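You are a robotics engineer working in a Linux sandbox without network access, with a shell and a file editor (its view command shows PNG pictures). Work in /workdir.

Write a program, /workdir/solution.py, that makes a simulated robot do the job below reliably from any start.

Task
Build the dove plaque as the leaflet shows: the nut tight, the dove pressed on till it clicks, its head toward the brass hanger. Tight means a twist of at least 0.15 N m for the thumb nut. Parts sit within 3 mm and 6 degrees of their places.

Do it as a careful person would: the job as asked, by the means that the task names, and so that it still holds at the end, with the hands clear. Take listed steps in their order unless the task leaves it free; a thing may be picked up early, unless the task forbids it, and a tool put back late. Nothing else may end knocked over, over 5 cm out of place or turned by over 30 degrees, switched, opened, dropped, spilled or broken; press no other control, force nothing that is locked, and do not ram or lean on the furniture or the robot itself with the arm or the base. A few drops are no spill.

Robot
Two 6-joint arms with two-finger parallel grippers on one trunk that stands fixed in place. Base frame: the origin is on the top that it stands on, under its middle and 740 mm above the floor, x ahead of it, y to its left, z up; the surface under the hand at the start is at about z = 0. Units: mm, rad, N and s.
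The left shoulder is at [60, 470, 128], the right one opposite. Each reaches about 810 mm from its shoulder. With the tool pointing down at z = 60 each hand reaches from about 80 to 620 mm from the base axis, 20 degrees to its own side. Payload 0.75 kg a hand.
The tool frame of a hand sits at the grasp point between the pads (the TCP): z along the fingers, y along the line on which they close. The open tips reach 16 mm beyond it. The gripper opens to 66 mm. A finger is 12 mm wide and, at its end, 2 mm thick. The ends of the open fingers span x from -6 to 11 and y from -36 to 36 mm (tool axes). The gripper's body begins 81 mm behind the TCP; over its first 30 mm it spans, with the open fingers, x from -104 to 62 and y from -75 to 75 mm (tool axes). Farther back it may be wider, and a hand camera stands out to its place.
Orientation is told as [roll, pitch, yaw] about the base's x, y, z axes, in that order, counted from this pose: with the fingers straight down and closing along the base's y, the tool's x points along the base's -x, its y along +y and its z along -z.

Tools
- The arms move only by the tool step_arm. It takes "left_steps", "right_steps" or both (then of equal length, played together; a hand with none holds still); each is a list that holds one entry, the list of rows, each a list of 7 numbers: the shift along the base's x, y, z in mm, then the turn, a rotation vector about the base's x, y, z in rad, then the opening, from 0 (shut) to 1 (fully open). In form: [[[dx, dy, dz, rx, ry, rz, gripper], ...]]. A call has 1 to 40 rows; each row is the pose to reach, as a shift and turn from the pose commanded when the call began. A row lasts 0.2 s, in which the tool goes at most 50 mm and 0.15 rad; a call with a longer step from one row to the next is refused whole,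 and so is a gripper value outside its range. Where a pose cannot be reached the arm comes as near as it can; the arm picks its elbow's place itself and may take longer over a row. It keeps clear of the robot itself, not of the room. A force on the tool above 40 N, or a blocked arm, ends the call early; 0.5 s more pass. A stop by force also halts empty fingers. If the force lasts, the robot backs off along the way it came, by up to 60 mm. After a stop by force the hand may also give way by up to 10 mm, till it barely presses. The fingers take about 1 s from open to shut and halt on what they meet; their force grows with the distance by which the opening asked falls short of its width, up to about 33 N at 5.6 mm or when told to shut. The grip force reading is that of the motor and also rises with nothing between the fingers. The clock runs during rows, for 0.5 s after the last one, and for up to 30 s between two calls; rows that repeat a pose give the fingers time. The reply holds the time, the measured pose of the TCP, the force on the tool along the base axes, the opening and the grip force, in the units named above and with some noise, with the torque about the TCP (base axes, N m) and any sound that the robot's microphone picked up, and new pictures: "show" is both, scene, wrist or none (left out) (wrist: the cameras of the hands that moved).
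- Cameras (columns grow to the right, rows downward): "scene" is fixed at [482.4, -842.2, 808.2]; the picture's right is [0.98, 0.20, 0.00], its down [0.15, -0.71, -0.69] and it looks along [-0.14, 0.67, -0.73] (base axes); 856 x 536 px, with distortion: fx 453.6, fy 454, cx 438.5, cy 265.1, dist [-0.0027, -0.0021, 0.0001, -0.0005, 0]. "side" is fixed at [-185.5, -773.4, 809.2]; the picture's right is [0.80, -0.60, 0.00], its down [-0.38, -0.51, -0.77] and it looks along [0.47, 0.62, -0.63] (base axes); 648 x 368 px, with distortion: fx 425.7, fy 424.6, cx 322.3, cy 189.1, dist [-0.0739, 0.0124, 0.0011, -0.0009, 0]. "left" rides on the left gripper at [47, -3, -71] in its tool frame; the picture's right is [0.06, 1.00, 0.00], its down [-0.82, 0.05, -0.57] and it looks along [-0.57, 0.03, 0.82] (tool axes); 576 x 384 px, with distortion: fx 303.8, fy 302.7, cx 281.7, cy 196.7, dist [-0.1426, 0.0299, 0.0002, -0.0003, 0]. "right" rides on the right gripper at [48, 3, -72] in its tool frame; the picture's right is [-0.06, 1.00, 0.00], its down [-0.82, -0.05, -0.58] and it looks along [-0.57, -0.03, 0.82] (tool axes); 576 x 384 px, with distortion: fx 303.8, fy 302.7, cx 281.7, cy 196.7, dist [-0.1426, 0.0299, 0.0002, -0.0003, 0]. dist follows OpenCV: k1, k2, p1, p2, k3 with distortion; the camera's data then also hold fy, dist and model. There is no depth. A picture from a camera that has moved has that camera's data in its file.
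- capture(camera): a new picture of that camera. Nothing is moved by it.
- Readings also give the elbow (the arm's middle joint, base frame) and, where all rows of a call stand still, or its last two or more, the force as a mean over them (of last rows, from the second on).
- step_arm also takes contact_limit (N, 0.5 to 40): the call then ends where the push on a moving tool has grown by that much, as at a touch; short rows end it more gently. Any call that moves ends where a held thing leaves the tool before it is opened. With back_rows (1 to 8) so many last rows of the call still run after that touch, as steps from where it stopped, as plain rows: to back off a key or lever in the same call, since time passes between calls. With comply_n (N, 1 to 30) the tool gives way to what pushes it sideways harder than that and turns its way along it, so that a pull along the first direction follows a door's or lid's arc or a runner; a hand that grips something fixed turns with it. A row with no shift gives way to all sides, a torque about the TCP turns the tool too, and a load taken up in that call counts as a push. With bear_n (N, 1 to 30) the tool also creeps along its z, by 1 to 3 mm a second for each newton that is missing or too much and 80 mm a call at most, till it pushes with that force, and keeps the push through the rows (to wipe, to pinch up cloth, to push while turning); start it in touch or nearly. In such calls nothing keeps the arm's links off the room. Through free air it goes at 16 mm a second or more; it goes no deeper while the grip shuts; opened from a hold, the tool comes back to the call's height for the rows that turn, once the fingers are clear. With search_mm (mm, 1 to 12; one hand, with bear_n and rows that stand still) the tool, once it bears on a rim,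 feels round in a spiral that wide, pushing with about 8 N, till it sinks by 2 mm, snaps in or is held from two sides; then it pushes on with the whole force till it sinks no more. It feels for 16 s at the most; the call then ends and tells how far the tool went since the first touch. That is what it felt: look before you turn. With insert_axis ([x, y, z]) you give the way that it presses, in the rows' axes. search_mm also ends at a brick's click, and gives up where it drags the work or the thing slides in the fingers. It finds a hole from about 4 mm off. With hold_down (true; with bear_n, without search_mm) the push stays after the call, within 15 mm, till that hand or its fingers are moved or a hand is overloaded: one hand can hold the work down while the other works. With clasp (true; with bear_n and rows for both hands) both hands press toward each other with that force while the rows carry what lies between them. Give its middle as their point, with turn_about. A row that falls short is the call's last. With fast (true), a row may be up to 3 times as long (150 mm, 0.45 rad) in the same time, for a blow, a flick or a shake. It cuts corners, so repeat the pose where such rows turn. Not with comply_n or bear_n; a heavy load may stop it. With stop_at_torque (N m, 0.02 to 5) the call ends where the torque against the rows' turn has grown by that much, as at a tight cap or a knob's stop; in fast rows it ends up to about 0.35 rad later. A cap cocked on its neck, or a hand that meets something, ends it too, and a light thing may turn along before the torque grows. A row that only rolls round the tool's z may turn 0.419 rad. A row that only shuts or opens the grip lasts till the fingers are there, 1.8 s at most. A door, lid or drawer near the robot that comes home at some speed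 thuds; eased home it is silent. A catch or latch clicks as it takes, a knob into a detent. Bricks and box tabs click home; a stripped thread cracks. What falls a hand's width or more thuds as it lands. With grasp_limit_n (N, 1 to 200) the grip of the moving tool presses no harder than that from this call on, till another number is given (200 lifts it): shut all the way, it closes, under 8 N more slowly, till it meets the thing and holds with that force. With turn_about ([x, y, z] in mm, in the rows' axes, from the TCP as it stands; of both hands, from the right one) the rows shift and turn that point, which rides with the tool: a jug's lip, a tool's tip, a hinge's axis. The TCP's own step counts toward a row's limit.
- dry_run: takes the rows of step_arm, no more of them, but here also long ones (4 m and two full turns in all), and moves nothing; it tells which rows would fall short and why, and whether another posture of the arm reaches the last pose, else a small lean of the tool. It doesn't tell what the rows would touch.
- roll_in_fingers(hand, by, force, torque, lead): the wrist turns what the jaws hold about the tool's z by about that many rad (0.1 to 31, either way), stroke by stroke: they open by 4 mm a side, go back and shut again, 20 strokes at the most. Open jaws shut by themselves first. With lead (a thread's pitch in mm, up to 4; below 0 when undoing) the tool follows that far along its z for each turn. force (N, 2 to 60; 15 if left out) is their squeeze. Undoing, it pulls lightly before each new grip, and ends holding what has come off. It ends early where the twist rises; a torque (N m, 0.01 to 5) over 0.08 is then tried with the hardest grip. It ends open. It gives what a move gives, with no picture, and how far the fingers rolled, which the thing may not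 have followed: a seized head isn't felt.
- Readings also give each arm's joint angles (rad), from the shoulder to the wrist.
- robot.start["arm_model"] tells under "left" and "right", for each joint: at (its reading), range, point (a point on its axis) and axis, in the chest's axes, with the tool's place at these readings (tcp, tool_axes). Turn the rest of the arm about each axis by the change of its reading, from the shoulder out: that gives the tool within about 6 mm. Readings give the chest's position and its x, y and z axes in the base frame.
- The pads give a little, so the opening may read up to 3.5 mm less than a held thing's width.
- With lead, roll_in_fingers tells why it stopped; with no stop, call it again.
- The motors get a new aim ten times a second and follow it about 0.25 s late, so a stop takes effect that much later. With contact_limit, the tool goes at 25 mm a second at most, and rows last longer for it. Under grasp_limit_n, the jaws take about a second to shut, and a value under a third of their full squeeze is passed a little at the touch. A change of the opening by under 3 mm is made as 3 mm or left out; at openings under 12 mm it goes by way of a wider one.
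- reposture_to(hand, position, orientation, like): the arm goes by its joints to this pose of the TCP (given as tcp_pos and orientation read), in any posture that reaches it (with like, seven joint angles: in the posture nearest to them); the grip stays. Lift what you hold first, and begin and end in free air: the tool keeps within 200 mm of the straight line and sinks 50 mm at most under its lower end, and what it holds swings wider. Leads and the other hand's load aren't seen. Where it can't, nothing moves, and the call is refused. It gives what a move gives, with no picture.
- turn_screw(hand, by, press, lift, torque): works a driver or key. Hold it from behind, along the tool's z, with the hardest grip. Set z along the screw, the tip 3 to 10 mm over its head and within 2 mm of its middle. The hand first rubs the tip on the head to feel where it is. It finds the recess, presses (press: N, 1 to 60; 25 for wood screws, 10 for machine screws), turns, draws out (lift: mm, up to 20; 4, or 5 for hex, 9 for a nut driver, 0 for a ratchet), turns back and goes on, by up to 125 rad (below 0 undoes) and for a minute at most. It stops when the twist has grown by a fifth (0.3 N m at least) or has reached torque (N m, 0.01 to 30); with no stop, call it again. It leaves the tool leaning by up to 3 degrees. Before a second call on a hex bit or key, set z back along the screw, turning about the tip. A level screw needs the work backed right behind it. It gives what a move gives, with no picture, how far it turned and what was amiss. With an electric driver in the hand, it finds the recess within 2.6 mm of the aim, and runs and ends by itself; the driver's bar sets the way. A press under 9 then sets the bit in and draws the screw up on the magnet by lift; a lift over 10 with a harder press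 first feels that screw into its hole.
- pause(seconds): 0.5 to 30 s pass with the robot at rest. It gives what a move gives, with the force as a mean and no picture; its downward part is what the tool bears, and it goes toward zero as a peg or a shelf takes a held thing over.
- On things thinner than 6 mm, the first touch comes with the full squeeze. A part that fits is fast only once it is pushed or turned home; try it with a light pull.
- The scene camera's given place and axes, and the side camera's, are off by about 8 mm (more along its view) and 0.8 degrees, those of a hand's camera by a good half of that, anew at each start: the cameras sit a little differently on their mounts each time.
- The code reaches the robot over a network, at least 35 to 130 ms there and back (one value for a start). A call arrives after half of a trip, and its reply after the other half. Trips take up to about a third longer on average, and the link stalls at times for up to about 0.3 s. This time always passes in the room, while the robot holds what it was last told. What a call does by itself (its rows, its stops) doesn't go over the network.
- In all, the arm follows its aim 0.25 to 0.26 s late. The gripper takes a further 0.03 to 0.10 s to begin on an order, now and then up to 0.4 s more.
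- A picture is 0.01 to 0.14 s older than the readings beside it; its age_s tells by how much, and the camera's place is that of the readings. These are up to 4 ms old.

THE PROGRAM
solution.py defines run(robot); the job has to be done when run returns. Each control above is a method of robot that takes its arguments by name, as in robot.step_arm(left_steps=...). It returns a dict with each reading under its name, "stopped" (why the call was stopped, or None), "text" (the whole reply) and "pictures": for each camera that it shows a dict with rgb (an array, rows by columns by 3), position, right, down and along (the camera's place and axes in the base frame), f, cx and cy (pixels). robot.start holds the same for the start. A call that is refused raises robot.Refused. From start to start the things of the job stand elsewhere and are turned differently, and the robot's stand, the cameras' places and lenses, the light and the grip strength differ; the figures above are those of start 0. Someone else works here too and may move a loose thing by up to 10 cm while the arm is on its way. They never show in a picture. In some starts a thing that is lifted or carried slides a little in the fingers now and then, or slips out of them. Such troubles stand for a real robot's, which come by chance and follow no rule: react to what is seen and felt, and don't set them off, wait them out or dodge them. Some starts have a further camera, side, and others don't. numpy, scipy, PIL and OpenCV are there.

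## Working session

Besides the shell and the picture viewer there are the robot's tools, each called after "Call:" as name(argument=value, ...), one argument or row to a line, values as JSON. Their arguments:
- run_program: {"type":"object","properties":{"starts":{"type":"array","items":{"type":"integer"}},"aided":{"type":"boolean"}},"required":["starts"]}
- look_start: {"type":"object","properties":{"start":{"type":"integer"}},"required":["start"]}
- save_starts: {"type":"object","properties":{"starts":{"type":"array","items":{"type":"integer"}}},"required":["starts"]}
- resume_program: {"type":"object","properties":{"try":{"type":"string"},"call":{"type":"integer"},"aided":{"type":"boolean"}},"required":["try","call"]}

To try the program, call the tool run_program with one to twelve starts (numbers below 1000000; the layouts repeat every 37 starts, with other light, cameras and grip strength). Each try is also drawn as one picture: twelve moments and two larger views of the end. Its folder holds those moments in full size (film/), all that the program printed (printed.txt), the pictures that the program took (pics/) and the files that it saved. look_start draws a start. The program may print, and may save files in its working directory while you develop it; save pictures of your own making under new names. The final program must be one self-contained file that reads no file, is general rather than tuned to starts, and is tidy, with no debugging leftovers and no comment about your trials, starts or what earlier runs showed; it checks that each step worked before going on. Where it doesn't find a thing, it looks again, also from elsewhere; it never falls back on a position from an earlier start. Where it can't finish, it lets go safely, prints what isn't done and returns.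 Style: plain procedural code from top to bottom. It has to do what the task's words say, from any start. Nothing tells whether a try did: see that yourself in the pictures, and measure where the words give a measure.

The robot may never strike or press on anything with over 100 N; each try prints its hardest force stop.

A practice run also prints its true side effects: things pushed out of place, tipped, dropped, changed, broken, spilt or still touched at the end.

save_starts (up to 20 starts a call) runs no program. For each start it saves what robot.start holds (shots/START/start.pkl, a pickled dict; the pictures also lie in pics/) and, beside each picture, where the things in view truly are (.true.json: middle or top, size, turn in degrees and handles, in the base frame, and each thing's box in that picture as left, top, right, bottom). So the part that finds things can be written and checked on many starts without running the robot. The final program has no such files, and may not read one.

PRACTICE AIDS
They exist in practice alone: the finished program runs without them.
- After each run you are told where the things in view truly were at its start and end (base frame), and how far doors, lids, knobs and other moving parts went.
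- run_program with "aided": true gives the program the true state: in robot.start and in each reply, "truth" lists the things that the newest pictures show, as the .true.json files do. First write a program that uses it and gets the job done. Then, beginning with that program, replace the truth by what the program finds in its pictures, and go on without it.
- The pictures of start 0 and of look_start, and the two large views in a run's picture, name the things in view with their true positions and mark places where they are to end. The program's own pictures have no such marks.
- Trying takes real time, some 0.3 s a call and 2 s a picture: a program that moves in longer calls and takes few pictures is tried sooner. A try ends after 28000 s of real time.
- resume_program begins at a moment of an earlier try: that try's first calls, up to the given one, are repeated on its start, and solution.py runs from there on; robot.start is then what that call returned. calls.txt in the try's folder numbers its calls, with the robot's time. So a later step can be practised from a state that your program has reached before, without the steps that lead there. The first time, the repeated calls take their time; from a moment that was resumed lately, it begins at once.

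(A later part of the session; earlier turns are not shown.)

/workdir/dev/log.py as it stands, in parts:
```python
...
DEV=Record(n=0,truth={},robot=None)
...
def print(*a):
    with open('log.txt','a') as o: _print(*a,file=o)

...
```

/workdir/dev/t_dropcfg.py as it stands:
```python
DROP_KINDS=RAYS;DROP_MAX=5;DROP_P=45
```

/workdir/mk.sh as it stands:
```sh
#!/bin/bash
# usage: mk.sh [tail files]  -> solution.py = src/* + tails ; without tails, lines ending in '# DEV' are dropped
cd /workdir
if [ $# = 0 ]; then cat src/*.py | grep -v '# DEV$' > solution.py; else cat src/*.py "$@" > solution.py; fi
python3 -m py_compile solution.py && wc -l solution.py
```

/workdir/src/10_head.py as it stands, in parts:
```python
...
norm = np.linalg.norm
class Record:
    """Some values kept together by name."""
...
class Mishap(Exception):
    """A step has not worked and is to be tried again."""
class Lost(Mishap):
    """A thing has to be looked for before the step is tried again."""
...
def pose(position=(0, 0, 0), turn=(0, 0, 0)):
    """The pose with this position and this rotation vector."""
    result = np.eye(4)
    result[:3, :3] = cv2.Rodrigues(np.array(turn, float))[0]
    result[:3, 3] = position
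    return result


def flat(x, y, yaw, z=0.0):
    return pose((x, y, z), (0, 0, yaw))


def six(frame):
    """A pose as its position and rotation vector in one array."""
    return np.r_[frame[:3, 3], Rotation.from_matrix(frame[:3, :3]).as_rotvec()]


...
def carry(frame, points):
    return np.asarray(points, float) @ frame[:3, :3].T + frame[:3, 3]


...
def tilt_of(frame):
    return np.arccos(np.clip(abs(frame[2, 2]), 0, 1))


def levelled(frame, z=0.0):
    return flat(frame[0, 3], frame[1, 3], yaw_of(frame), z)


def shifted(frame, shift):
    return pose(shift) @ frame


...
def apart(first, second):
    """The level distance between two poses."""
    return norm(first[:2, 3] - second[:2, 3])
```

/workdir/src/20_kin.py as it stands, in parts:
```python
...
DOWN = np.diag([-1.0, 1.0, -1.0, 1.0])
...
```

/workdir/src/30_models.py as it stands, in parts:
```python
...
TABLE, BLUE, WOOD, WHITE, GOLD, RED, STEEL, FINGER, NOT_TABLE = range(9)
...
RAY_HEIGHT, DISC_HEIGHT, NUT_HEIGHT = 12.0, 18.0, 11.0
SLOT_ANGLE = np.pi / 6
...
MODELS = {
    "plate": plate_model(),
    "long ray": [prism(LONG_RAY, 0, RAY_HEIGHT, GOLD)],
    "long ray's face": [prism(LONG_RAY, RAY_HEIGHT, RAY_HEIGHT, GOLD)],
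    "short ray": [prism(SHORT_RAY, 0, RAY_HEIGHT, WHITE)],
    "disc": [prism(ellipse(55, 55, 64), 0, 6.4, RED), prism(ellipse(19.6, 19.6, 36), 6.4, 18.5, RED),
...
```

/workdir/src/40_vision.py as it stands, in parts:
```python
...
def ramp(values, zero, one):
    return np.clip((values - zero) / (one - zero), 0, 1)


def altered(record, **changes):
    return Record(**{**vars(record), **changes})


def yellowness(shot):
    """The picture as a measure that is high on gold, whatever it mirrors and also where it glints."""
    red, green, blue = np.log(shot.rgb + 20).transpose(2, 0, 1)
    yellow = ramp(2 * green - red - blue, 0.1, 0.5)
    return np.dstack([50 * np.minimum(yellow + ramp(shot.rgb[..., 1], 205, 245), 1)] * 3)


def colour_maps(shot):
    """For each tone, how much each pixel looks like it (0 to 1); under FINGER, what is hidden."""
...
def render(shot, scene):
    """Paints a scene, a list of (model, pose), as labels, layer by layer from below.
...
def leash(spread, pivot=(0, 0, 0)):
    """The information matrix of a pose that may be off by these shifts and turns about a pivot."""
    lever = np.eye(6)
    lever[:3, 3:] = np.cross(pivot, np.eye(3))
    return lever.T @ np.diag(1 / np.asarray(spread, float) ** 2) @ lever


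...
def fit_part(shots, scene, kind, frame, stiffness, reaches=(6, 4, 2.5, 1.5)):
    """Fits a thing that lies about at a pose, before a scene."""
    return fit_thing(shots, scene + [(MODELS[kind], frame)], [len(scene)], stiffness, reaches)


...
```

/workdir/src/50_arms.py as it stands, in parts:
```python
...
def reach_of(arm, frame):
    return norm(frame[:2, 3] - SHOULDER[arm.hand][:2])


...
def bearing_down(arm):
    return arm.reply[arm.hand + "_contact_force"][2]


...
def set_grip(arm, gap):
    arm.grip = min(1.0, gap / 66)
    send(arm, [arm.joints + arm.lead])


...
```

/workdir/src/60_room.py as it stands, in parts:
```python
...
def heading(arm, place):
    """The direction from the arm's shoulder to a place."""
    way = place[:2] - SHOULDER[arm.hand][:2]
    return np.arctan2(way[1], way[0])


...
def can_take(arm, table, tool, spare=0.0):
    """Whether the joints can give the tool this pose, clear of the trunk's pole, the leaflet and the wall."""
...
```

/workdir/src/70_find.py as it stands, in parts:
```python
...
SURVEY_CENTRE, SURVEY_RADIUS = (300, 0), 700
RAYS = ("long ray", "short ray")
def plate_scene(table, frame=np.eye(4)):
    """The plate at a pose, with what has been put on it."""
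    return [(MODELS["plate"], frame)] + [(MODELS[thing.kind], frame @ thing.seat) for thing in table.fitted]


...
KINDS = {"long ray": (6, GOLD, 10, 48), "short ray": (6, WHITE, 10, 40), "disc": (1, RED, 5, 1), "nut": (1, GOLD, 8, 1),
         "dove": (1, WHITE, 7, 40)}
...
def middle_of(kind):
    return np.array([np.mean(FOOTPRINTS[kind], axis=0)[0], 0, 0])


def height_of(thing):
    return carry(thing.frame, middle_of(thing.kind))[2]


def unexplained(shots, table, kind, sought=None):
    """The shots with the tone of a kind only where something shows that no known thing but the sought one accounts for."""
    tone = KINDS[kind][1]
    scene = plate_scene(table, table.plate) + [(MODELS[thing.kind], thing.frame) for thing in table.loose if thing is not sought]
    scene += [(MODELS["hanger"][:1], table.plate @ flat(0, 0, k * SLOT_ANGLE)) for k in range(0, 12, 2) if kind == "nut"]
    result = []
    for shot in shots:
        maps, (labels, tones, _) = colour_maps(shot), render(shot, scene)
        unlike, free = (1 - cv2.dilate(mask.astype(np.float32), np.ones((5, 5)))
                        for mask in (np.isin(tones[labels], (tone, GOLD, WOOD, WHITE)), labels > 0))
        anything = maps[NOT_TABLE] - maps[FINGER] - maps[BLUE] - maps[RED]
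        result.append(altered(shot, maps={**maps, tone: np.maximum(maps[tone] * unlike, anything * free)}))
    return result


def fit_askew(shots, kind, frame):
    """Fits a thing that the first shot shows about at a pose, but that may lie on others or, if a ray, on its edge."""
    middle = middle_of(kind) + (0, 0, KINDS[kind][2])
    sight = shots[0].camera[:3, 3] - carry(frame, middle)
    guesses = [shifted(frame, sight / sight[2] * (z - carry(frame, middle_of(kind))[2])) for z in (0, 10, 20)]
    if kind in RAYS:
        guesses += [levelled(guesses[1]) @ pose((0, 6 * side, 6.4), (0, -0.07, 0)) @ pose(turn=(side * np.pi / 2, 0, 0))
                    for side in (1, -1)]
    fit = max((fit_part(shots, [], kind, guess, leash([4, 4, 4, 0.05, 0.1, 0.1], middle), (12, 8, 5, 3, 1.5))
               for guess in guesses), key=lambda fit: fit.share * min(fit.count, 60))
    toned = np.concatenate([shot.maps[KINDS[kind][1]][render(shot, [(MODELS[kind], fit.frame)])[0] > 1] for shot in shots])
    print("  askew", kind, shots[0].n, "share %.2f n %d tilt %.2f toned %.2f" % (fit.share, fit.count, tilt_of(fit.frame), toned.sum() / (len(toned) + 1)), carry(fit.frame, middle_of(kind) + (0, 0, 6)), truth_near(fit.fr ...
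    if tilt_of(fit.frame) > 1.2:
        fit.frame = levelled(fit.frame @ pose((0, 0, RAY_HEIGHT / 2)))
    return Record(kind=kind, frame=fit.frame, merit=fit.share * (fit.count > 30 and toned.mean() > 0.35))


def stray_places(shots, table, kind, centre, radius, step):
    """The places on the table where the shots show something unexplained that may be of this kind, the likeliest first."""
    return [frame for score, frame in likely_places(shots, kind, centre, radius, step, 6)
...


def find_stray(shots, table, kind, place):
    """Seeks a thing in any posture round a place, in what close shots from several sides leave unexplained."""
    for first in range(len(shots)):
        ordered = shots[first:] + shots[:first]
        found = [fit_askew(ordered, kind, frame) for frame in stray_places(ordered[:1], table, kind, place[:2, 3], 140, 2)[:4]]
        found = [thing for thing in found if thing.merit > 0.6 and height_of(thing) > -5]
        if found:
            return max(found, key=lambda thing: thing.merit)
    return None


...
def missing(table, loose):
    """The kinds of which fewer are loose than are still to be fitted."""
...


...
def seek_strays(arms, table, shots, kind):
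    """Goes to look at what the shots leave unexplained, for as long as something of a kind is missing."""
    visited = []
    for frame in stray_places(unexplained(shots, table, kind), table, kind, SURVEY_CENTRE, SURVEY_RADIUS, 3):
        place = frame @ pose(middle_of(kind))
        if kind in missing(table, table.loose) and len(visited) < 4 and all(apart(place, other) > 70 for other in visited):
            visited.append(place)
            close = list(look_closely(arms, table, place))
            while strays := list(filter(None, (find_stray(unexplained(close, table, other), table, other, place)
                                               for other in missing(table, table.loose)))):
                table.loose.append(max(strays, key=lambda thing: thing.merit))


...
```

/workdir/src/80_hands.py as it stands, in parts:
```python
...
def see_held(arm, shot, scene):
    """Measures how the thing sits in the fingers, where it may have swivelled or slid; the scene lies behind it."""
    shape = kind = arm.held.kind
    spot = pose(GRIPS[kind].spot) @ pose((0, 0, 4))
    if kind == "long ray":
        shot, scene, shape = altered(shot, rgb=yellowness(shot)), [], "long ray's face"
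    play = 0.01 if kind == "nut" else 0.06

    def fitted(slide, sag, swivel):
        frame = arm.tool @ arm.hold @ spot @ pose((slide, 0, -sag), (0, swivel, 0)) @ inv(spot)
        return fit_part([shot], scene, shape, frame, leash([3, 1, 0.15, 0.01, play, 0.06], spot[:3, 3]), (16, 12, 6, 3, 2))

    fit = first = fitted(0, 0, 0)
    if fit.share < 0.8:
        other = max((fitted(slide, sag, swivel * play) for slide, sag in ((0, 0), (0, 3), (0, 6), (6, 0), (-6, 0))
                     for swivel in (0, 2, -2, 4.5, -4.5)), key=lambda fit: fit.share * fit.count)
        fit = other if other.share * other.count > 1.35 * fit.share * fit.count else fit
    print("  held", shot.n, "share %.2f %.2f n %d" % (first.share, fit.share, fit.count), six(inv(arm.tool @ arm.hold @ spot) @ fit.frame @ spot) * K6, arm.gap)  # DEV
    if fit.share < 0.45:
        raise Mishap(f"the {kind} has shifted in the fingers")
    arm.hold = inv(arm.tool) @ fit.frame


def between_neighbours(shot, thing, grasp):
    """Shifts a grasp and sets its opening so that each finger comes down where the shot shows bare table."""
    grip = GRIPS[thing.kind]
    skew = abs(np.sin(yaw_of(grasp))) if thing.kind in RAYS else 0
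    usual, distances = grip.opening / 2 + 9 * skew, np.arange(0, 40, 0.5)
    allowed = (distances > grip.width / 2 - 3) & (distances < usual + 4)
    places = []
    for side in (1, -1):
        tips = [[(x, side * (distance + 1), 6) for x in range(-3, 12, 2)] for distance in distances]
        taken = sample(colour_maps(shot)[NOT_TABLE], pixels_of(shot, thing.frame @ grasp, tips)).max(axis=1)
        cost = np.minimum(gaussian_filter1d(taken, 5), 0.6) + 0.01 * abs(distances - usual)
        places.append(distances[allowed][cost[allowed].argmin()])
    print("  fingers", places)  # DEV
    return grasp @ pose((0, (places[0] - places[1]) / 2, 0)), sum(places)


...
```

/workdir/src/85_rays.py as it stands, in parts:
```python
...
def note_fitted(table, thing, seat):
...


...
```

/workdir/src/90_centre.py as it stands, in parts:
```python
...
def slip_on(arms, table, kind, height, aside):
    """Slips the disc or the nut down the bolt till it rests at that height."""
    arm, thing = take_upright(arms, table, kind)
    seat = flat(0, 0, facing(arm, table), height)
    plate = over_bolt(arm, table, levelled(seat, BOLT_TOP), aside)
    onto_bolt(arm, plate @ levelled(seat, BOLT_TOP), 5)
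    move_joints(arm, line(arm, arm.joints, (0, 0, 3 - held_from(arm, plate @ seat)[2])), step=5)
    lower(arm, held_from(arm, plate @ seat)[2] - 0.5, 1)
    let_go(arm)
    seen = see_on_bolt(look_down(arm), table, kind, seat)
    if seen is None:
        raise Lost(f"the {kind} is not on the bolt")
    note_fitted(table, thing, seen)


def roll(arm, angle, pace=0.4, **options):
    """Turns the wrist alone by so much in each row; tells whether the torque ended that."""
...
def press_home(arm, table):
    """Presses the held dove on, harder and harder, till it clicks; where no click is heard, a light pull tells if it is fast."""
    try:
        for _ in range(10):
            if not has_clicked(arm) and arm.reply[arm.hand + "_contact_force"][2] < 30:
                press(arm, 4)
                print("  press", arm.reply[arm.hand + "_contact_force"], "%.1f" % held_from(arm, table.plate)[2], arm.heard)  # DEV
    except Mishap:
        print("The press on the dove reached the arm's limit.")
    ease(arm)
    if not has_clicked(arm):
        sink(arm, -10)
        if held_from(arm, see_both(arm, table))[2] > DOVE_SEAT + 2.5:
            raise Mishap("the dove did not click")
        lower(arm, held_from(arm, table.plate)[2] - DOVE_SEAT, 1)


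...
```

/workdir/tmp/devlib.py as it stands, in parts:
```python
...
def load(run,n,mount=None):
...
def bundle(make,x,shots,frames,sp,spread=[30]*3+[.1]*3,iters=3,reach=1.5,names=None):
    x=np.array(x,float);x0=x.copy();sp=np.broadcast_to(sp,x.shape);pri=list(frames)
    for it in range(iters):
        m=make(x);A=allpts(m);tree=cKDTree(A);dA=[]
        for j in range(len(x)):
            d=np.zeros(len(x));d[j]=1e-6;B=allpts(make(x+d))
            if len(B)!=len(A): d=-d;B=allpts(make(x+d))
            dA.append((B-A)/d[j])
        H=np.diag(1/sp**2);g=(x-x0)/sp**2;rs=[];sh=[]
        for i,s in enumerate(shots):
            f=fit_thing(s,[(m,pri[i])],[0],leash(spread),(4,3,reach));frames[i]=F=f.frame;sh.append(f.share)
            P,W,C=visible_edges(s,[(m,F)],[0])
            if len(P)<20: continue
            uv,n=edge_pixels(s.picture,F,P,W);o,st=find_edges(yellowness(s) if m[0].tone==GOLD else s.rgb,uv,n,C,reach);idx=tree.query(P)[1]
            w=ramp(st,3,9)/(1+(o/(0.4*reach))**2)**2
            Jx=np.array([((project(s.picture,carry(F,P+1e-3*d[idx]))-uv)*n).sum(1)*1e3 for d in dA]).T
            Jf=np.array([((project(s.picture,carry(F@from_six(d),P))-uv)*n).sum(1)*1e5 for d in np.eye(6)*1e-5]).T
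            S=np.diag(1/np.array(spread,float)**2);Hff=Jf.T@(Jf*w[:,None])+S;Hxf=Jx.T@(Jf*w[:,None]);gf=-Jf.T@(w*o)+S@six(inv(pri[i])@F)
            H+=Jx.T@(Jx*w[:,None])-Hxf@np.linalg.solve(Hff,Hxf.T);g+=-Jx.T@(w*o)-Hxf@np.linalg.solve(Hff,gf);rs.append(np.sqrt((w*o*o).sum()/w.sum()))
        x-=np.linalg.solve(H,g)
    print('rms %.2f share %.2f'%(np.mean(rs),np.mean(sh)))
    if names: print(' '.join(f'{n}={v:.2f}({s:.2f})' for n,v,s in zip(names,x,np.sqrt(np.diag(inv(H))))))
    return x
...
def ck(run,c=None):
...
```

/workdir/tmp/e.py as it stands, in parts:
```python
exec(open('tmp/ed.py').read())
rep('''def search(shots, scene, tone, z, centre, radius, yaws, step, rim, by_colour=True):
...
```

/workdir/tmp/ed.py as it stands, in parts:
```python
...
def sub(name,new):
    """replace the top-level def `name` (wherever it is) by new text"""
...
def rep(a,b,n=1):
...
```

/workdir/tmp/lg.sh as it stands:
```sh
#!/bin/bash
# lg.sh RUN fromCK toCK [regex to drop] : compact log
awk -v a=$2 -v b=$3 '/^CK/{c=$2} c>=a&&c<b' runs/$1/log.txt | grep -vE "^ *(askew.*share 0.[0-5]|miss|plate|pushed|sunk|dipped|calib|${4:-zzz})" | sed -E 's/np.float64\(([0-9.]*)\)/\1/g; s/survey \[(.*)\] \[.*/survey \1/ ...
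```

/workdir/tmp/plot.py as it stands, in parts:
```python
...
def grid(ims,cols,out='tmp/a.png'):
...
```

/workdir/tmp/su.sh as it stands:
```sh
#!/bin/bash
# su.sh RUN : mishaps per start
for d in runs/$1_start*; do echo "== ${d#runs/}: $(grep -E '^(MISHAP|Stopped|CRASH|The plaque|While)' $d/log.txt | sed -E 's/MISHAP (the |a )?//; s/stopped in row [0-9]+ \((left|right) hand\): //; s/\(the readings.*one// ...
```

```bash
cd /workdir && python3 - <<'E'
exec(open('tmp/ed.py').read())
sub('yellowness','''def yellowness(shot):
    """The picture as a measure from 0 to 1 that is high on gold, whatever it mirrors and also where it glints."""
    red, green, blue = np.log(shot.rgb + 20).transpose(2, 0, 1)
    return np.minimum(ramp(2 * green - red - blue, 0.1, 0.5) + ramp(shot.rgb[..., 1], 205, 245), 1)
''')
rep('altered(shot, rgb=yellowness(shot))','altered(shot, rgb=np.dstack([50 * yellowness(shot)] * 3))',1)
sub('unexplained','''def unexplained(shots, table, kind, sought=None):
    """The shots with the tone of a kind only where something shows that no known thing but the sought one accounts for.

    Known things that may look like that kind count as mostly hiding what lies on them.
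    """
    tone = KINDS[kind][1]
    scene = plate_scene(table, table.plate) + [(MODELS[thing.kind], thing.frame) for thing in table.loose if thing is not sought]
    scene += [(MODELS["hanger"][:1], table.plate @ flat(0, 0, k * SLOT_ANGLE)) for k in range(0, 12, 2)]
    result = []
    for shot in shots:
        maps, (labels, tones, _) = colour_maps(shot), render(shot, scene)
        alike, covered = (cv2.dilate(mask.astype(np.float32), np.ones((5, 5)))
                          for mask in (np.isin(tones[labels], (tone, GOLD, WHITE)), labels > 0))
        toned = yellowness(shot) ** 2 if tone == GOLD else maps[tone]
        anything = np.maximum(maps[tone], maps[NOT_TABLE] - maps[FINGER] - maps[BLUE] - maps[RED])
        result.append(altered(shot, maps={**maps, tone: np.where(covered, toned, anything) * (1 - alike),
                                          FINGER: np.maximum(maps[FINGER], 0.7 * alike)}))
    return result
''')
sub('fit_askew','''def fit_askew(shots, kind, frame):
    """Fits a thing that the first shot shows about at a pose, but that may lie on others or, if a ray, on its edge."""
    middle = middle_of(kind) + (0, 0, KINDS[kind][2])
    sight = shots[0].camera[:3, 3] - carry(frame, middle)
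    guesses = [shifted(frame, sight / sight[2] * (z - carry(frame, middle_of(kind))[2])) for z in (0, 10, 20, 30)]
    on_edge = [levelled(guess, guess[2, 3] - 10) @ pose((0, 6 * side, 6.4), (0, -0.07, 0)) @ pose(turn=(side * np.pi / 2, 0, 0))
               for guess in guesses[1:] for side in (1, -1) if kind in RAYS]
    fit = max((fit_part(shots, [], kind, guess, leash([4, 4, 4, 0.05, 0.1, 0.1], middle), (12, 8, 5, 3, 1.5))
               for guess in guesses[:3] + on_edge), key=lambda fit: fit.share * min(fit.count, 60))
    toned, shown = np.hstack([np.array([shot.maps[KINDS[kind][1]], 1 - shot.maps[FINGER]])
                              [:, render(shot, [(MODELS[kind], fit.frame)])[0] > 1] for shot in shots]).sum(axis=1)
    print("  askew", kind, shots[0].n, "share %.2f n %d tilt %.2f toned %.2f" % (fit.share, fit.count, tilt_of(fit.frame), toned / (shown + 1)), carry(fit.frame, middle_of(kind) + (0, 0, 6)), truth_near(fit.frame))  # DEV
    if tilt_of(fit.frame) > 1.2:
        axis = fit.frame @ pose((0, 0, RAY_HEIGHT / 2))
        fit.frame = levelled(axis, carry(axis, middle_of(kind))[2] - 11)
    return Record(kind=kind, frame=fit.frame, merit=fit.share * (fit.count > 30 and toned > 0.4 * shown))
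''')
rep('''    visited = []
    for frame in stray_places(unexplained(shots, table, kind), table, kind, SURVEY_CENTRE, SURVEY_RADIUS, 3):
        place = frame @ pose(middle_of(kind))
        if kind in missing(table, table.loose) and len(visited) < 4 and all(apart(place, other) > 70 for other in visited):
            visited.append(place)
''','''    places = []
    for frame in stray_places(unexplained(shots, table, kind), table, kind, SURVEY_CENTRE, SURVEY_RADIUS, 3):
        if all(apart(frame @ pose(middle_of(kind)), place) > 70 for place in places):
            places.append(frame @ pose(middle_of(kind)))
    for place in places[:4] + [table.plate]:
        if kind in missing(table, table.loose):
''',1)
rep('"""Goes to look at what the shots leave unexplained, for as long as something of a kind is missing."""','"""Goes to look at what the shots leave unexplained, and then at the plate, while something of a kind is missing."""',1)
E
cat > tmp/u2.py <<'E'
exec(open('/workdir/tmp/devlib.py').read())
# u2.py RUN:ck:firstshot:count:kind ... find_stray on given shots
ims=[]
def truth_near(frame,x=40):
    p=carry(frame,(x,0,0));t=min(T,key=lambda t:norm(np.array(t['centre'])-p));return f"TRUE {t['name'][:5]} {t['centre']} tilt {t.get('tilt')}"
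for arg in sys.argv[1:]:
    r,c0,n0,k,kind=arg.split(':');run='runs/'+r;arms,t=ck(r,int(c0));shots=[load(run,n) for n in range(int(n0),int(n0)+int(k))]
    T=[x for s in shots for x in s.truth];t0=time.time()
    u=unexplained(shots,t,kind);x=find_stray(u,t,kind,t.plate);print(arg,x and (x.merit,six(x.frame)),'%.1fs'%(time.time()-t0))
    for s in u: ims.append(cv2.resize((255*np.dstack([s.maps[FINGER]*.6,s.maps[KINDS[kind][1]],s.maps[KINDS[kind][1]]])).clip(0,255).astype(np.uint8),None,fx=.6,fy=.6,interpolation=cv2.INTER_AREA))
grid(ims,4)
E
grep -B1 "SLOT 0 172" runs/039_start16/log.txt | head -1; grep "^CK" runs/039_start16/log.txt | sed -n 12,24p | tr '\n' ';'; python3 tmp/u2.py '039_start13:667:203:4:long ray' '039_start18:755:220:4:long ray' '039_start16:525:172:4:long ray' | cut -c1-170
```

```text
  plate 175 share 0.87 n 966 [-0.17  0.27 -0.33 -0.65 -0.84  0.85]
CK 271 0 t 518.8;CK 281 0 t 537.5;CK 337 0 t 645.5;CK 349 0 t 669.0;CK 400 0 t 759.6;CK 415 0 t 794.1;CK 442 1 t 835.2;CK 470 2 t 886.9;CK 503 3 t 939.0;CK 525 3 t 985.5;CK 539 3 t 1021.8;CK 562 3 t 1079.4;CK 576 3 t 1112.7;  askew long ray 203 share 0.61 n 183 tilt 1.56 toned 0.55 [201.34 -39.32  13.19] TRUE long  [208.0, -30.0, 25.0] tilt 15
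  askew long ray 203 share 0.47 n 137 tilt 1.51 toned 0.61 [231.53 -10.49  17.45] TRUE back  [224.0, 19.0, 31.0] tilt 0
  askew long ray 203 share 0.36 n 146 tilt 1.51 toned 0.35 [269.39  21.11  24.57] TRUE long  [314.0, 18.0, 15.0] tilt 0
  askew long ray 203 share 0.34 n 194 tilt 0.09 toned 0.46 [221.16 -50.35  20.61] TRUE long  [208.0, -30.0, 25.0] tilt 15
039_start13:667:203:4:long ray (np.float64(0.6120401337792643), array([155.85, -57.33,   2.19,   0.  ,   0.  ,   0.38])) 1.8s
  askew long ray 220 share 0.17 n 37 tilt 0.02 toned 0.21 [72.24 32.64 13.12] TRUE long  [137.0, -23.0, 15.0] tilt 180
  askew long ray 220 share 0.22 n 51 tilt 1.56 toned 0.23 [81.19 41.67 18.4 ] TRUE long  [158.0, 62.0, 15.0] tilt 0
  askew long ray 220 share 0.23 n 54 tilt 0.03 toned 0.18 [85.87 30.99 21.45] TRUE long  [137.0, -23.0, 15.0] tilt 180
  askew long ray 220 share 0.19 n 38 tilt 1.55 toned 0.11 [103.78  66.32  12.85] TRUE long  [158.0, 62.0, 15.0] tilt 0
  askew long ray 222 share 0.79 n 236 tilt 1.50 toned 0.39 [212.48  65.19  31.22] TRUE long  [219.0, 66.0, 29.0] tilt 88
  askew long ray 222 share 0.27 n 120 tilt 0.07 toned 0.15 [176.35  79.31   1.46] TRUE long  [158.0, 62.0, 15.0] tilt 0
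  askew long ray 222 share 0.47 n 170 tilt 1.54 toned 0.25 [240.83  57.58  22.04] TRUE long  [242.0, 87.0, 15.0] tilt 0
  askew long ray 222 share 0.43 n 127 tilt 1.56 toned 0.22 [226.87  61.72  24.97] TRUE long  [219.0, 66.0, 29.0] tilt 88
  askew long ray 223 share 0.96 n 341 tilt 1.50 toned 0.43 [214.24  67.85  28.04] TRUE long  [219.0, 66.0, 29.0] tilt 88
  askew long ray 223 share 0.43 n 137 tilt 1.57 toned 0.25 [221.51  62.35  24.89] TRUE long  [219.0, 66.0, 29.0] tilt 88
  askew long ray 223 share 0.43 n 158 tilt 1.52 toned 0.27 [253.02  52.67  27.59] TRUE long  [242.0, 87.0, 15.0] tilt 0
  askew long ray 223 share 0.37 n 127 tilt 1.57 toned 0.23 [190.14  69.3   27.19] TRUE long  [158.0, 62.0, 15.0] tilt 0
039_start18:755:220:4:long ray (np.float64(0.963276836158192), array([170.23,  85.55,  17.04,   0.  ,   0.  ,  -0.38])) 4.6s
  askew long ray 172 share 0.89 n 511 tilt 0.01 toned 0.84 [242.41 -16.46  21.8 ] TRUE long  [241.0, -11.0, 23.0] tilt 180
  askew long ray 172 share 0.86 n 159 tilt 0.03 toned 0.83 [ 73.07 176.33   2.34] TRUE long  [71.0, 178.0, 6.0] tilt 0
  askew long ray 172 share 0.50 n 144 tilt 1.54 toned 0.60 [232.22 -20.86  35.58] TRUE long  [241.0, -11.0, 23.0] tilt 180
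  askew long ray 172 share 0.37 n 94 tilt 1.51 toned 0.30 [287.49   3.81  28.97] TRUE back  [259.0, 2.0, 31.0] tilt 0
039_start16:525:172:4:long ray (np.float64(0.8871527777777778), array([291.4 , -15.85,  15.79,  -0.  ,  -0.01,  -3.13])) 1.6s
```

View /workdir/tmp/a.png

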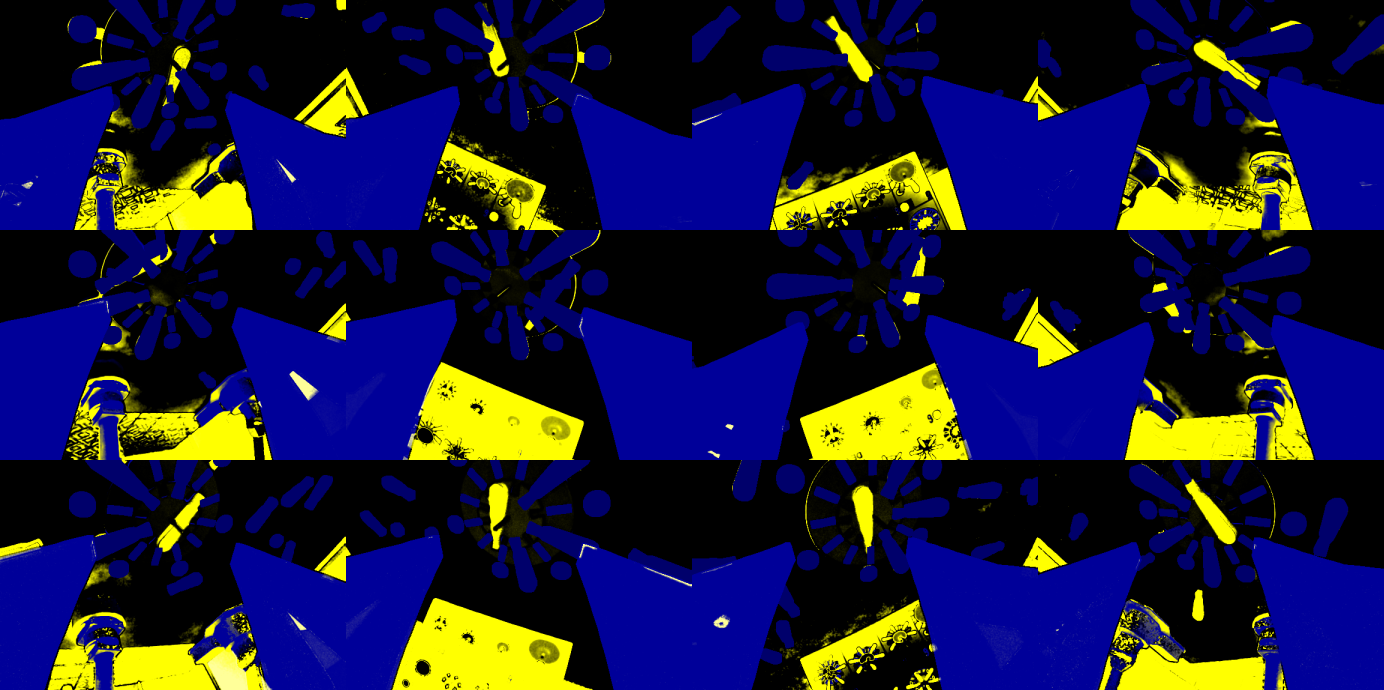

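```bash
cd /workdir && python3 - <<'E'
exec(open('tmp/ed.py').read())
sub('find_stray','''def find_stray(shots, table, kind, place):
    """Seeks a thing in any posture round a place, in what close shots from several sides leave unexplained."""
    found = []
    for first in range(len(shots)):
        if all(thing.merit < 0.85 for thing in found):
            ordered = shots[first:] + shots[:first]
            tried = [fit_askew(ordered, kind, frame) for frame in stray_places(ordered[:1], table, kind, place[:2, 3], 140, 2)[:4]]
            found += [thing for thing in tried if thing.merit > 0.6 and height_of(thing) > -5]
    return max(found, key=lambda thing: thing.merit, default=None)
''')
rep("toned > 0.4 * shown","toned > 0.33 * shown",1)
E
python3 tmp/u2.py '039_start13:667:203:4:long ray' '039_start18:755:220:4:long ray' | cut -c1-170 | awk '$6>0.55'
```

```text
  askew long ray 203 share 0.61 n 183 tilt 1.56 toned 0.55 [201.34 -39.32  13.19] TRUE long  [208.0, -30.0, 25.0] tilt 15
  askew long ray 204 share 0.59 n 189 tilt 1.56 toned 0.66 [209.74 -33.09  18.53] TRUE long  [208.0, -30.0, 25.0] tilt 15
  askew long ray 205 share 0.84 n 487 tilt 0.19 toned 0.74 [204.04 -29.85  23.63] TRUE long  [208.0, -30.0, 25.0] tilt 15
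  askew long ray 206 share 0.84 n 489 tilt 0.19 toned 0.74 [204.02 -29.86  23.66] TRUE long  [208.0, -30.0, 25.0] tilt 15
  askew long ray 206 share 0.57 n 125 tilt 1.56 toned 0.57 [212.57 -18.74  15.6 ] TRUE long  [208.0, -30.0, 25.0] tilt 15
039_start13:667:203:4:long ray (np.float64(0.8387650085763293), array([159.46, -49.81,  16.35,  -0.18,  -0.07,   0.39])) 6.2s
  askew long ray 222 share 0.79 n 236 tilt 1.50 toned 0.39 [212.48  65.19  31.22] TRUE long  [219.0, 66.0, 29.0] tilt 88
  askew long ray 223 share 0.96 n 341 tilt 1.50 toned 0.43 [214.24  67.85  28.04] TRUE long  [219.0, 66.0, 29.0] tilt 88
039_start18:755:220:4:long ray (np.float64(0.963276836158192), array([170.23,  85.55,  17.04,   0.  ,   0.  ,  -0.38])) 4.6s
```

```bash
cd /workdir && python3 - <<'E'
exec(open('tmp/ed.py').read())
rep('''        raise Lost(f"the {kind} is not on the bolt")
    note_fitted(table, thing, seen)''','''        raise Lost(f"the {kind} is not on the bolt")
    if kind == "disc" and seen[2, 3] > height + 2.7:
        thing.frame = table.plate @ seen
        raise Mishap("the disc does not lie down on the rays")
    note_fitted(table, thing, seen)''',1)
rep('arm.reply[arm.hand + "_contact_force"][2] < 30','bearing_down(arm) < 30',1)
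E
cat > dev/t_drop.py <<'E'

_travel=travel;DEV.drops={}
def travel(arm,table,tool,above=0.0):
    key=arm.held and ('ray' if arm.held.kind in RAYS else arm.held.kind)
    if arm.held is not None and arm.tool[2,3]<45 and apart(arm.tool,table.plate)>150 and DEV.drops.get(key,0)<DROP_MAX.get(key,0) and (key!='ray' or (int(abs(arm.tool[0,3])*1000)%100)<45):
        u=(int(abs(arm.tool[1,3])*1000)%100)/100
        others=[t for t in table.loose if t is not arm.held and reach_of(arm,t.frame)<560]
        if key!='ray': goal=carry(levelled(arm.tool),(60*u,20,0)) if u>.3 else carry(table.plate@flat(0,0,u*200),(60+300*u,0,0))
        elif u<0.45 or not others: goal=carry(table.plate@flat(0,0,u*200),(40+150*u,0,0))
        else: t=min(others,key=lambda t:apart(t.frame,arm.tool));goal=carry(t.frame,middle_of(t.kind)+(0,40*(u-.7),0))
        there=pose((goal[0],goal[1],105),(0,0,heading(arm,goal)+4*((u*17)%1-.5)))@DOWN
        if can_take(arm,table,there,0.05):
            DEV.drops[key]=DEV.drops.get(key,0)+1
            _travel(arm,table,there);set_grip(arm,arm.gap+22);set_grip(arm,0);arm.held.frame=levelled(there);print('DROP',goal)
            raise Mishap('test drop '+key)
    _travel(arm,table,tool,above)
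E
echo "DROP_MAX=dict(ray=5,disc=1,nut=1,dove=1)" > dev/t_dropcfg.py
./mk.sh dev/log.py dev/t_dropcfg.py dev/t_drop.py
```

```text
2159 solution.py
```

Call:
run_program(
  starts=[13,16,18,19],
  aided=true,
)

```text
start 13: the program ran to its end; ended at 2493 s after 1266 calls; force stops 0; side effects: none; picture: runs/040_start13/film.png
truly, at the start (base frame, mm): back plate middle [350.0, 13.0, 31.0], turned 2.0 degrees; long ray middle [148.0, 91.0, 6.0], turned -110.0 degrees; long ray middle [269.0, 272.0, 6.0], turned -11.0 degrees; long ray middle [233.0, 441.0, 6.0], turned 155.0 degrees; long ray middle [429.0, 200.0, 6.0], turned -16.0 degrees; long ray middle [438.0, 271.0, 6.0], turned -10.0 degrees; long ray middle [346.0, 339.0, 6.0], turned 4.0 degrees; short ray middle [227.0, -346.0, 6.0], turned -65.0 degrees; short ray middle [77.0, -114.0, 6.0], turned 8.0 degrees; short ray middle [184.0, -33.0, 6.0], turned 9.0 degrees; short ray middle [231.0, -148.0, 6.0], turned -160.0 degrees; short ray middle [451.0, -188.0, 6.0], turned -51.0 degrees; short ray middle [306.0, -237.0, 6.0], turned 84.0 degrees; clamp disc middle [422.0, -359.0, 9.0], turned 51.0 degrees; thumb nut middle [77.0, -324.0, 6.0], turned -105.0 degrees; wooden dove middle [513.0, 413.0, 9.0], turned 8.0 degrees
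truly, at the end (base frame, mm): back plate middle [236.0, 26.0, 31.0], turned 13.0 degrees; long ray middle [266.0, 88.0, 15.0], turned 73.0 degrees; long ray middle [181.0, 68.0, 15.0], turned 133.0 degrees; long ray middle [326.0, 24.0, 15.0], turned 13.0 degrees; long ray middle [301.0, -59.0, 15.0], turned -47.0 degrees; long ray middle [215.0, -79.0, 15.0], turned -107.0 degrees; long ray middle [156.0, -15.0, 15.0], turned -167.0 degrees; short ray middle [188.0, -44.0, 15.0], turned -137.0 degrees; short ray middle [224.0, 75.0, 15.0], turned 103.0 degrees; short ray middle [294.0, 54.0, 15.0], turned 44.0 degrees; short ray middle [310.0, -16.0, 15.0], turned -16.0 degrees; short ray middle [257.0, -65.0, 15.0], turned -77.0 degrees; short ray middle [172.0, 25.0, 15.0], turned 163.0 degrees; clamp disc middle [241.0, 3.0, 30.0], turned 91.0 degrees; thumb nut middle [176.0, -62.0, 26.0], turned -38.0 degrees; wooden dove middle [513.0, 413.0, 9.0], turned 8.0 degrees

start 16: the program ran to its end; ended at 2960 s after 1574 calls; force stops 0; side effects: none; picture: runs/040_start16/film.png
truly, at the start (base frame, mm): back plate middle [339.0, -45.0, 31.0], turned -80.0 degrees; long ray middle [210.0, 56.0, 6.0], turned -170.0 degrees; long ray middle [142.0, 149.0, 6.0], turned 37.0 degrees; long ray middle [411.0, 342.0, 6.0], turned -91.0 degrees; long ray middle [429.0, 122.0, 6.0], turned 167.0 degrees; long ray middle [177.0, 282.0, 6.0], turned 95.0 degrees; long ray middle [277.0, 162.0, 6.0], turned -1.0 degrees; short ray middle [360.0, -387.0, 6.0], turned -124.0 degrees; short ray middle [140.0, -135.0, 6.0], turned -37.0 degrees; short ray middle [242.0, -244.0, 6.0], turned -104.0 degrees; short ray middle [354.0, -170.0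, 6.0], turned -175.0 degrees; short ray middle [447.0, -208.0, 6.0], turned 170.0 degrees; short ray middle [498.0, -275.0, 6.0], turned 20.0 degrees; clamp disc middle [604.0, -400.0, 9.0], turned 56.0 degrees; thumb nut middle [352.0, -289.0, 6.0], turned 115.0 degrees; wooden dove middle [249.0, 450.0, 9.0], turned 5.0 degrees
truly, at the end (base frame, mm): back plate middle [250.0, 2.0, 31.0], turned -81.0 degrees; long ray middle [242.0, -87.0, 15.0], turned -80.0 degrees; long ray middle [310.0, -32.0, 15.0], turned -21.0 degrees; long ray middle [146.0, 30.0, 15.0], turned 159.0 degrees; long ray middle [295.0, 54.0, 15.0], turned 39.0 degrees; long ray middle [161.0, -57.0, 15.0], turned -140.0 degrees; long ray middle [214.0, 85.0, 15.0], turned 99.0 degrees; short ray middle [203.0, -68.0, 15.0], turned -111.0 degrees; short ray middle [299.0, 11.0, 15.0], turned 10.0 degrees; short ray middle [183.0, 54.0, 15.0], turned 129.0 degrees; short ray middle [253.0, 66.0, 15.0], turned 69.0 degrees; short ray middle [273.0, -56.0, 15.0], turned -50.0 degrees; short ray middle [158.0, -13.0, 15.0], turned -171.0 degrees; clamp disc middle [228.0, -1.0, 30.0], turned 151.0 degrees; thumb nut middle [228.0, -1.0, 44.0], turned 74.0 degrees; wooden dove middle [226.0, -2.0, 62.0], turned -81.0 degrees

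start 18: the program ran to its end; ended at 2173 s after 1150 calls; force stops 0; side effects: none; picture: runs/040_start18/film.png
truly, at the start (base frame, mm): back plate middle [328.0, -56.0, 31.0], turned -104.0 degrees; long ray middle [252.0, 334.0, 6.0], turned -97.0 degrees; long ray middle [57.0, 198.0, 6.0], turned 144.0 degrees; long ray middle [190.0, 110.0, 6.0], turned -8.0 degrees; long ray middle [290.0, 212.0, 6.0], turned -174.0 degrees; long ray middle [498.0, 336.0, 6.0], turned -113.0 degrees; long ray middle [395.0, 305.0, 6.0], turned 125.0 degrees; short ray middle [243.0, -288.0, 6.0], turned 157.0 degrees; short ray middle [530.0, -421.0, 6.0], turned 0.0 degrees; short ray middle [237.0, -365.0, 6.0], turned -146.0 degrees; short ray middle [509.0, -270.0, 6.0], turned 98.0 degrees; short ray middle [437.0, -329.0, 6.0], turned 13.0 degrees; short ray middle [65.0, -292.0, 6.0], turned -107.0 degrees; clamp disc middle [380.0, -545.0, 9.0], turned 30.0 degrees; thumb nut middle [413.0, -227.0, 6.0], turned -76.0 degrees; wooden dove middle [390.0, 473.0, 9.0], turned 85.0 degrees
truly, at the end (base frame, mm): back plate middle [248.0, -14.0, 31.0], turned -103.0 degrees; long ray middle [207.0, -94.0, 15.0], turned -103.0 degrees; long ray middle [311.0, 16.0, 15.0], turned 16.0 degrees; long ray middle [290.0, -69.0, 15.0], turned -44.0 degrees; long ray middle [247.0, 76.0, 15.0], turned 76.0 degrees; long ray middle [143.0, -34.0, 15.0], turned -163.0 degrees; long ray middle [164.0, 52.0, 15.0], turned 137.0 degrees; short ray middle [247.0, -78.0, 15.0], turned -73.0 degrees; short ray middle [297.0, -25.0, 15.0], turned -13.0 degrees; short ray middle [157.0, 7.0, 15.0], turned 167.0 degrees; short ray middle [178.0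, -61.0, 15.0], turned -133.0 degrees; short ray middle [207.0, 60.0, 15.0], turned 106.0 degrees; short ray middle [276.0, 44.0, 15.0], turned 48.0 degrees; clamp disc middle [227.0, -10.0, 30.0], turned 126.0 degrees; thumb nut middle [227.0, -9.0, 44.0], turned -92.0 degrees; wooden dove middle [224.0, -8.0, 62.0], turned -103.0 degrees

start 19: the program ran to its end; ended at 2335 s after 1222 calls; force stops 0; side effects: none; picture: runs/040_start19/film.png
truly, at the start (base frame, mm): back plate middle [386.0, 37.0, 31.0], turned 79.0 degrees; long ray middle [178.0, 124.0, 6.0], turned -38.0 degrees; long ray middle [219.0, 218.0, 6.0], turned 5.0 degrees; long ray middle [261.0, 313.0, 6.0], turned -7.0 degrees; long ray middle [432.0, 187.0, 6.0], turned 3.0 degrees; long ray middle [385.0, 298.0, 6.0], turned -101.0 degrees; long ray middle [488.0, 376.0, 6.0], turned 137.0 degrees; short ray middle [241.0, -423.0, 6.0], turned -6.0 degrees; short ray middle [195.0, -239.0, 6.0], turned 67.0 degrees; short ray middle [122.0, -313.0, 6.0], turned -54.0 degrees; short ray middle [566.0, -310.0, 6.0], turned 129.0 degrees; short ray middle [277.0, -160.0, 6.0], turned 69.0 degrees; short ray middle [340.0, -245.0, 6.0], turned 102.0 degrees; clamp disc middle [450.0, -385.0, 9.0], turned 89.0 degrees; thumb nut middle [485.0, -152.0, 6.0], turned 50.0 degrees; wooden dove middle [266.0, 453.0, 9.0], turned -16.0 degrees
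truly, at the end (base frame, mm): back plate middle [199.0, 11.0, 31.0], turned 81.0 degrees; long ray middle [302.0, 39.0, 15.0], turned 21.0 degrees; long ray middle [140.0, -25.0, 15.0], turned -158.0 degrees; long ray middle [234.0, 94.0, 15.0], turned 82.0 degrees; long ray middle [208.0, -79.0, 15.0], turned -98.0 degrees; long ray middle [289.0, -47.0, 15.0], turned -39.0 degrees; long ray middle [152.0, 62.0, 15.0], turned 141.0 degrees; short ray middle [248.0, -61.0, 15.0], turned -69.0 degrees; short ray middle [150.0, 18.0, 15.0], turned 172.0 degrees; short ray middle [266.0, 63.0, 15.0], turned 51.0 degrees; short ray middle [194.0, 74.0, 15.0], turned 111.0 degrees; short ray middle [292.0, -3.0, 15.0], turned -7.0 degrees; short ray middle [176.0, -49.0, 15.0], turned -129.0 degrees; clamp disc middle [221.0, 8.0, 30.0], turned -176.0 degrees; thumb nut middle [221.0, 7.0, 44.0], turned -25.0 degrees; wooden dove middle [223.0, 7.0, 62.0], turned 81.0 degrees
```

```bash
cd /workdir; tmp/su.sh 040
```

```text
== 040_start13: test drop@93;test drop@158;test drop@221;test drop@292;test drop@363;test drop nut@798;nut is missing@843;nut is missing@906;nut is missing@948;nut is missing@989;nut is missing@1044;nut is missing@1086;nut is missing@1127;nut is missing@1187;nut is missing@1222;nut is missing@1264;Stopped, because the nut is missing. ;
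== 040_start16: test drop@168;test drop@223;test drop@383;test drop@448;long cannot be put in as it is held@543;long cannot be put in as it is held@596;long did not go into its slot@657;long did not go into its slot@708;test drop@735; held thing left the tool@1125;test drop dove@1495;The plaque is built.;
== 040_start18: fingers did not shut on the long@69;test drop@228;test drop@310;test drop@371;test drop@424;test drop@474;test drop nut@819;test drop dove@1028;dove did not go onto the bolt@1085;dove did not go onto the bolt@1110;The plaque is built.;
== 040_start19: test drop@68;test drop@110;test drop@152;test drop@274; held thing left the tool@324;fingers did not get down round the thing@379;long notflat@521;test drop disc@862;test drop nut@937;test drop dove@1154;The plaque is built.;
```

```bash
cd /workdir && tmp/lg.sh 040_start13 798 906 | cut -c1-170 | head -24; echo; tmp/lg.sh 040_start18 1060 1150 'plate|fingers|hanger' | cut -c1-170 | head -50
```

```text
CK 798 13 t 1605
survey dove.93] [546 -82 0. 0. 0. 0.01
 askew nut 237 0.94 n 134 tilt 0.01 toned 0.19 [176 -59 27] TRUE long z 15 tilt 0 r 87
CK 843 13 t 1690
MISHAP the nut is missing call 843
CK 843 13 t 1690
survey dove.92] [546 -82 0. 0. 0. 0.01
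 askew nut 266 0.97 n 155 tilt 0.02 toned 0.26 [176 -59 26] TRUE long z 15 tilt 0 r 87

CK 1085 14 t 2026
 aside dove [194 241 0. 0. 0. -0.24]
take dove left [194 241 0. 0. 0. -0.25] [6. 0. 0. -0. -0. -3.14] call 1092
 see dove 273 0.86 n 173 [0.21 0.11 0.81 -0.16 -1.33 2.09]
 down [-0.03 -1.25 -0.08] reach 264 5.4
 gap 21 [-0.34 -1.35 -0.2]
 held 274 0.59 0.59 n 156 [-0.38 -0.08 0.01 3.13 -14 8.13] 21
 poked [0.02 -0.35 0.22 -1.1 -1.44 -0.33]
 onto [0.33 -0.63 0.17 3.76 8.17 2.47]
MISHAP the dove did not go onto the bolt call 1110
CK 1110 14 t 2084
 aside dove [194 241 0. 0. 0. -0.24]
take dove left [193 239 0. 0. 0. -0.25] [6. 0. 0. -0. -0. -3.14] call 1118
 see dove 276 0.89 n 175 [0.28 0.04 0.78 0.21 -1.29 -2.24]
 down [0.65 0.67 -0.31] reach 264 9.3
 gap 21 [0.67 0.58 -0.41]
 held 277 0.61 0.61 n 162 [-0.13 -0.21 -0.03 2.2 -10 -2.78] 21
 poked [-0.25 0.86 -0.81 5.28 2.38 -0.15]
 onto [-0.9 0.82 -7.07 11 11 3.76]
 held 278 0.59 0.59 n 151 [-0.01 0. -0.04 -1.85 -7. 1.32] 21
 press [-2.8, 7.0, 5.9] 54 
 press [-0.3, 3.1, 8.8] 53 
 press [-4.3, 11, 10] 52 
 press [4.2, -11, 20] 52 snap
 ON BOLT dove 279 0.72 [-1.41 0.67 53 3.02 -4.96 11] TRUE z [52, 71] tilt 0 plateyaw -13 rel [-0.43 0.45 0.]
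The plaque is built.
```

```bash
cd /workdir && tmp/lg.sh 040_start16 448 710 'askew|fingers|miss|SLOT|sunk|pushed' | cut -c1-150 | head -70
```

```text
CK 448 4 t 864
survey long.88 shor.95 nut.95 disc.95 shor.92 shor.91 dove.9 shor.9 shor.87 shor.85] [526 -24 0. 0. 0. 0.17
CK 485 4 t 922
CK 494 3 t 944
take long left [220 110 -2.6 -0. -0. -3.09] [0. 0. 0. 0. 0. 0.] call 494
 see long 156 0.45 n 53 [-0.33 -0.67 0.14 -0.01 -0.16 84]
 down [-0.5 -0.58 0.02] reach 376 5.3
 gap 11 [-0.59 -0.5 -0.58]
 aside long [191 194 0. -0. -0. -2.88]
CK 509 3 t 981
take long left [260 197 -0.04 0. 0. 0.78] [0. 0. 0. 0. 0. 0.] call 509
 see long 158 0.98 n 119 [0.16 0.43 0.26 -0.13 -0.51 2.06]
 down [1.1 -0.77 0.17] reach 334 3.2
 gap 18 [1.11 -0.47 -0.44]
 slot 5 reach 427
 held 159 0.91 0.91 n 81 [0.04 0.11 0.05 1.94 -10 15] 18
 held 160 0.73 0.73 n 67 [0.9 -0.05 -0.03 0.73 171 0.65] 18
 seen [0.18 1.52 20 10 162 10] TRUE long z 29 tilt 10 r 88
 held 161 0.73 0.93 n 84 [-0.18 0.04 0.77 1.56 10 -0.63] 18
 held 162 0.77 0.91 n 83 [0.76 0.02 0.7 0.97 138 -1.41] 18
 seen [-1.04 3.62 21 15 132 12] TRUE long z 30 tilt 8 r 87
 held 163 0.97 0.97 n 88 [-0.04 0.02 0.08 0.45 0.92 -0.58] 18
MISHAP the long cannot be put in as it is held call 543
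CK 543 3 t 1058
 aside long [237 184 0. 0. 0. 1.48]
CK 560 3 t 1101
take long left [239 185 0. 0. 0. 1.48] [0. 0. 0. 0. 0. 0.] call 560
 see long 168 1.00 n 126 [4.01 2.85 -0.08 0.15 0.07 -29]
 down [0.35 -1.3 0.35] reach 294 1.9
 gap 18 [0.44 -1.21 -0.17]
 slot 5 reach 427
 held 169 0.91 0.91 n 84 [0.02 0.18 0.05 1.67 -11 5.81] 18
 held 170 0.82 0.82 n 76 [0.69 -0.05 -0.01 -0.68 164 0.71] 18
 seen [0.29 1.37 20 6.1 160 17] TRUE long z 29 tilt 10 r 88
 held 171 0.74 0.98 n 89 [-0.57 0.06 1.45 0.03 18 -1.92] 18
 held 172 0.99 0.99 n 92 [1.1 0.05 0.02 0.49 142 -4.19] 18
 seen [0.37 4.12 21 16 132 3.85] TRUE long z 30 tilt 8 r 88
 held 173 0.99 0.99 n 92 [-0.01 0.01 0.05 -0.02 -0.15 -0.29] 18
MISHAP the long cannot be put in as it is held call 596
CK 596 3 t 1188
 aside long [237 184 0. 0. 0. 1.48]
CK 613 3 t 1231
take long left [237 185 0. 0. 0. 1.48] [0. 0. 0. 0. 0. 0.] call 613
 see long 178 1.00 n 121 [0.31 2.41 -0.22 0.15 0.51 -22]
 down [0.08 -0.08 -0.84] reach 296 1.8
 gap 18 [0.18 -0.06 -0.94]
 slot 5 reach 427
 held 179 0.97 0.97 n 86 [0.02 0.23 0.05 0.54 -13 -2.3] 18
 held 180 0.93 0.93 n 83 [0.14 0.06 0.04 0.86 13 -6.96] 18
 seen [-0.96 0.86 10 5.64 1.73 5.27] TRUE long z 27 tilt 1 r 86
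 held 181 0.97 0.97 n 86 [-0.01 0.01 0.06 1.64 1.07 -0.51] 18
 held 182 0.90 0.90 n 81 [0.09 0.01 0.04 -0.06 5.77 -5.18] 18
 seen [-0.75 1.28 10 6.73 0.12 2.09] TRUE long z 27 tilt 1 r 87
 held 183 0.90 0.90 n 82 [0.01 -0.01 0.04 0.96 0.68 0.07] 18
 held 184 0.84 0.84 n 76 [-0.01 -0.04 0.04 0.78 2.56 2.34] 18
 seen [-0.71 0.62 10 9.56 -9.06 21] TRUE long z 27 tilt 1 r 86
MISHAP the long did not go into its slot call 657
CK 657 3 t 1335
 aside long [237 184 0. 0. 0. 1.48]
CK 672 3 t 1376
take long left [235 184 0. 0. 0. 1.48] [0. 0. 0. 0. 0. 0.] call 672
 see long 189 1.00 n 122 [-0.04 -0. -0.28 0.1 0.7 -0.55]
 down [1.12 -0.82 -0.43] reach 296 3.2
 gap 18 [0.92 -0.62 -0.64]
 slot 5 reach 428
 held 190 0.92 0.92 n 84 [-0.02 0.15 0.05 0.79 -17 9.22] 18
 held 191 0.88 0.88 n 80 [0.09 0.1 0.04 1.01 5.33 -11] 18
 seen [-0.22 1.14 10 5.41 -0.79 -5.93] TRUE long z 27 tilt 1 r 87
 held 192 0.95 0.95 n 86 [0.07 -0.01 0.05 1.35 1.58 0.55] 18
 held 193 0.90 0.90 n 82 [-0.1 0.07 0.04 1.6 5.07 -4.3] 18
```

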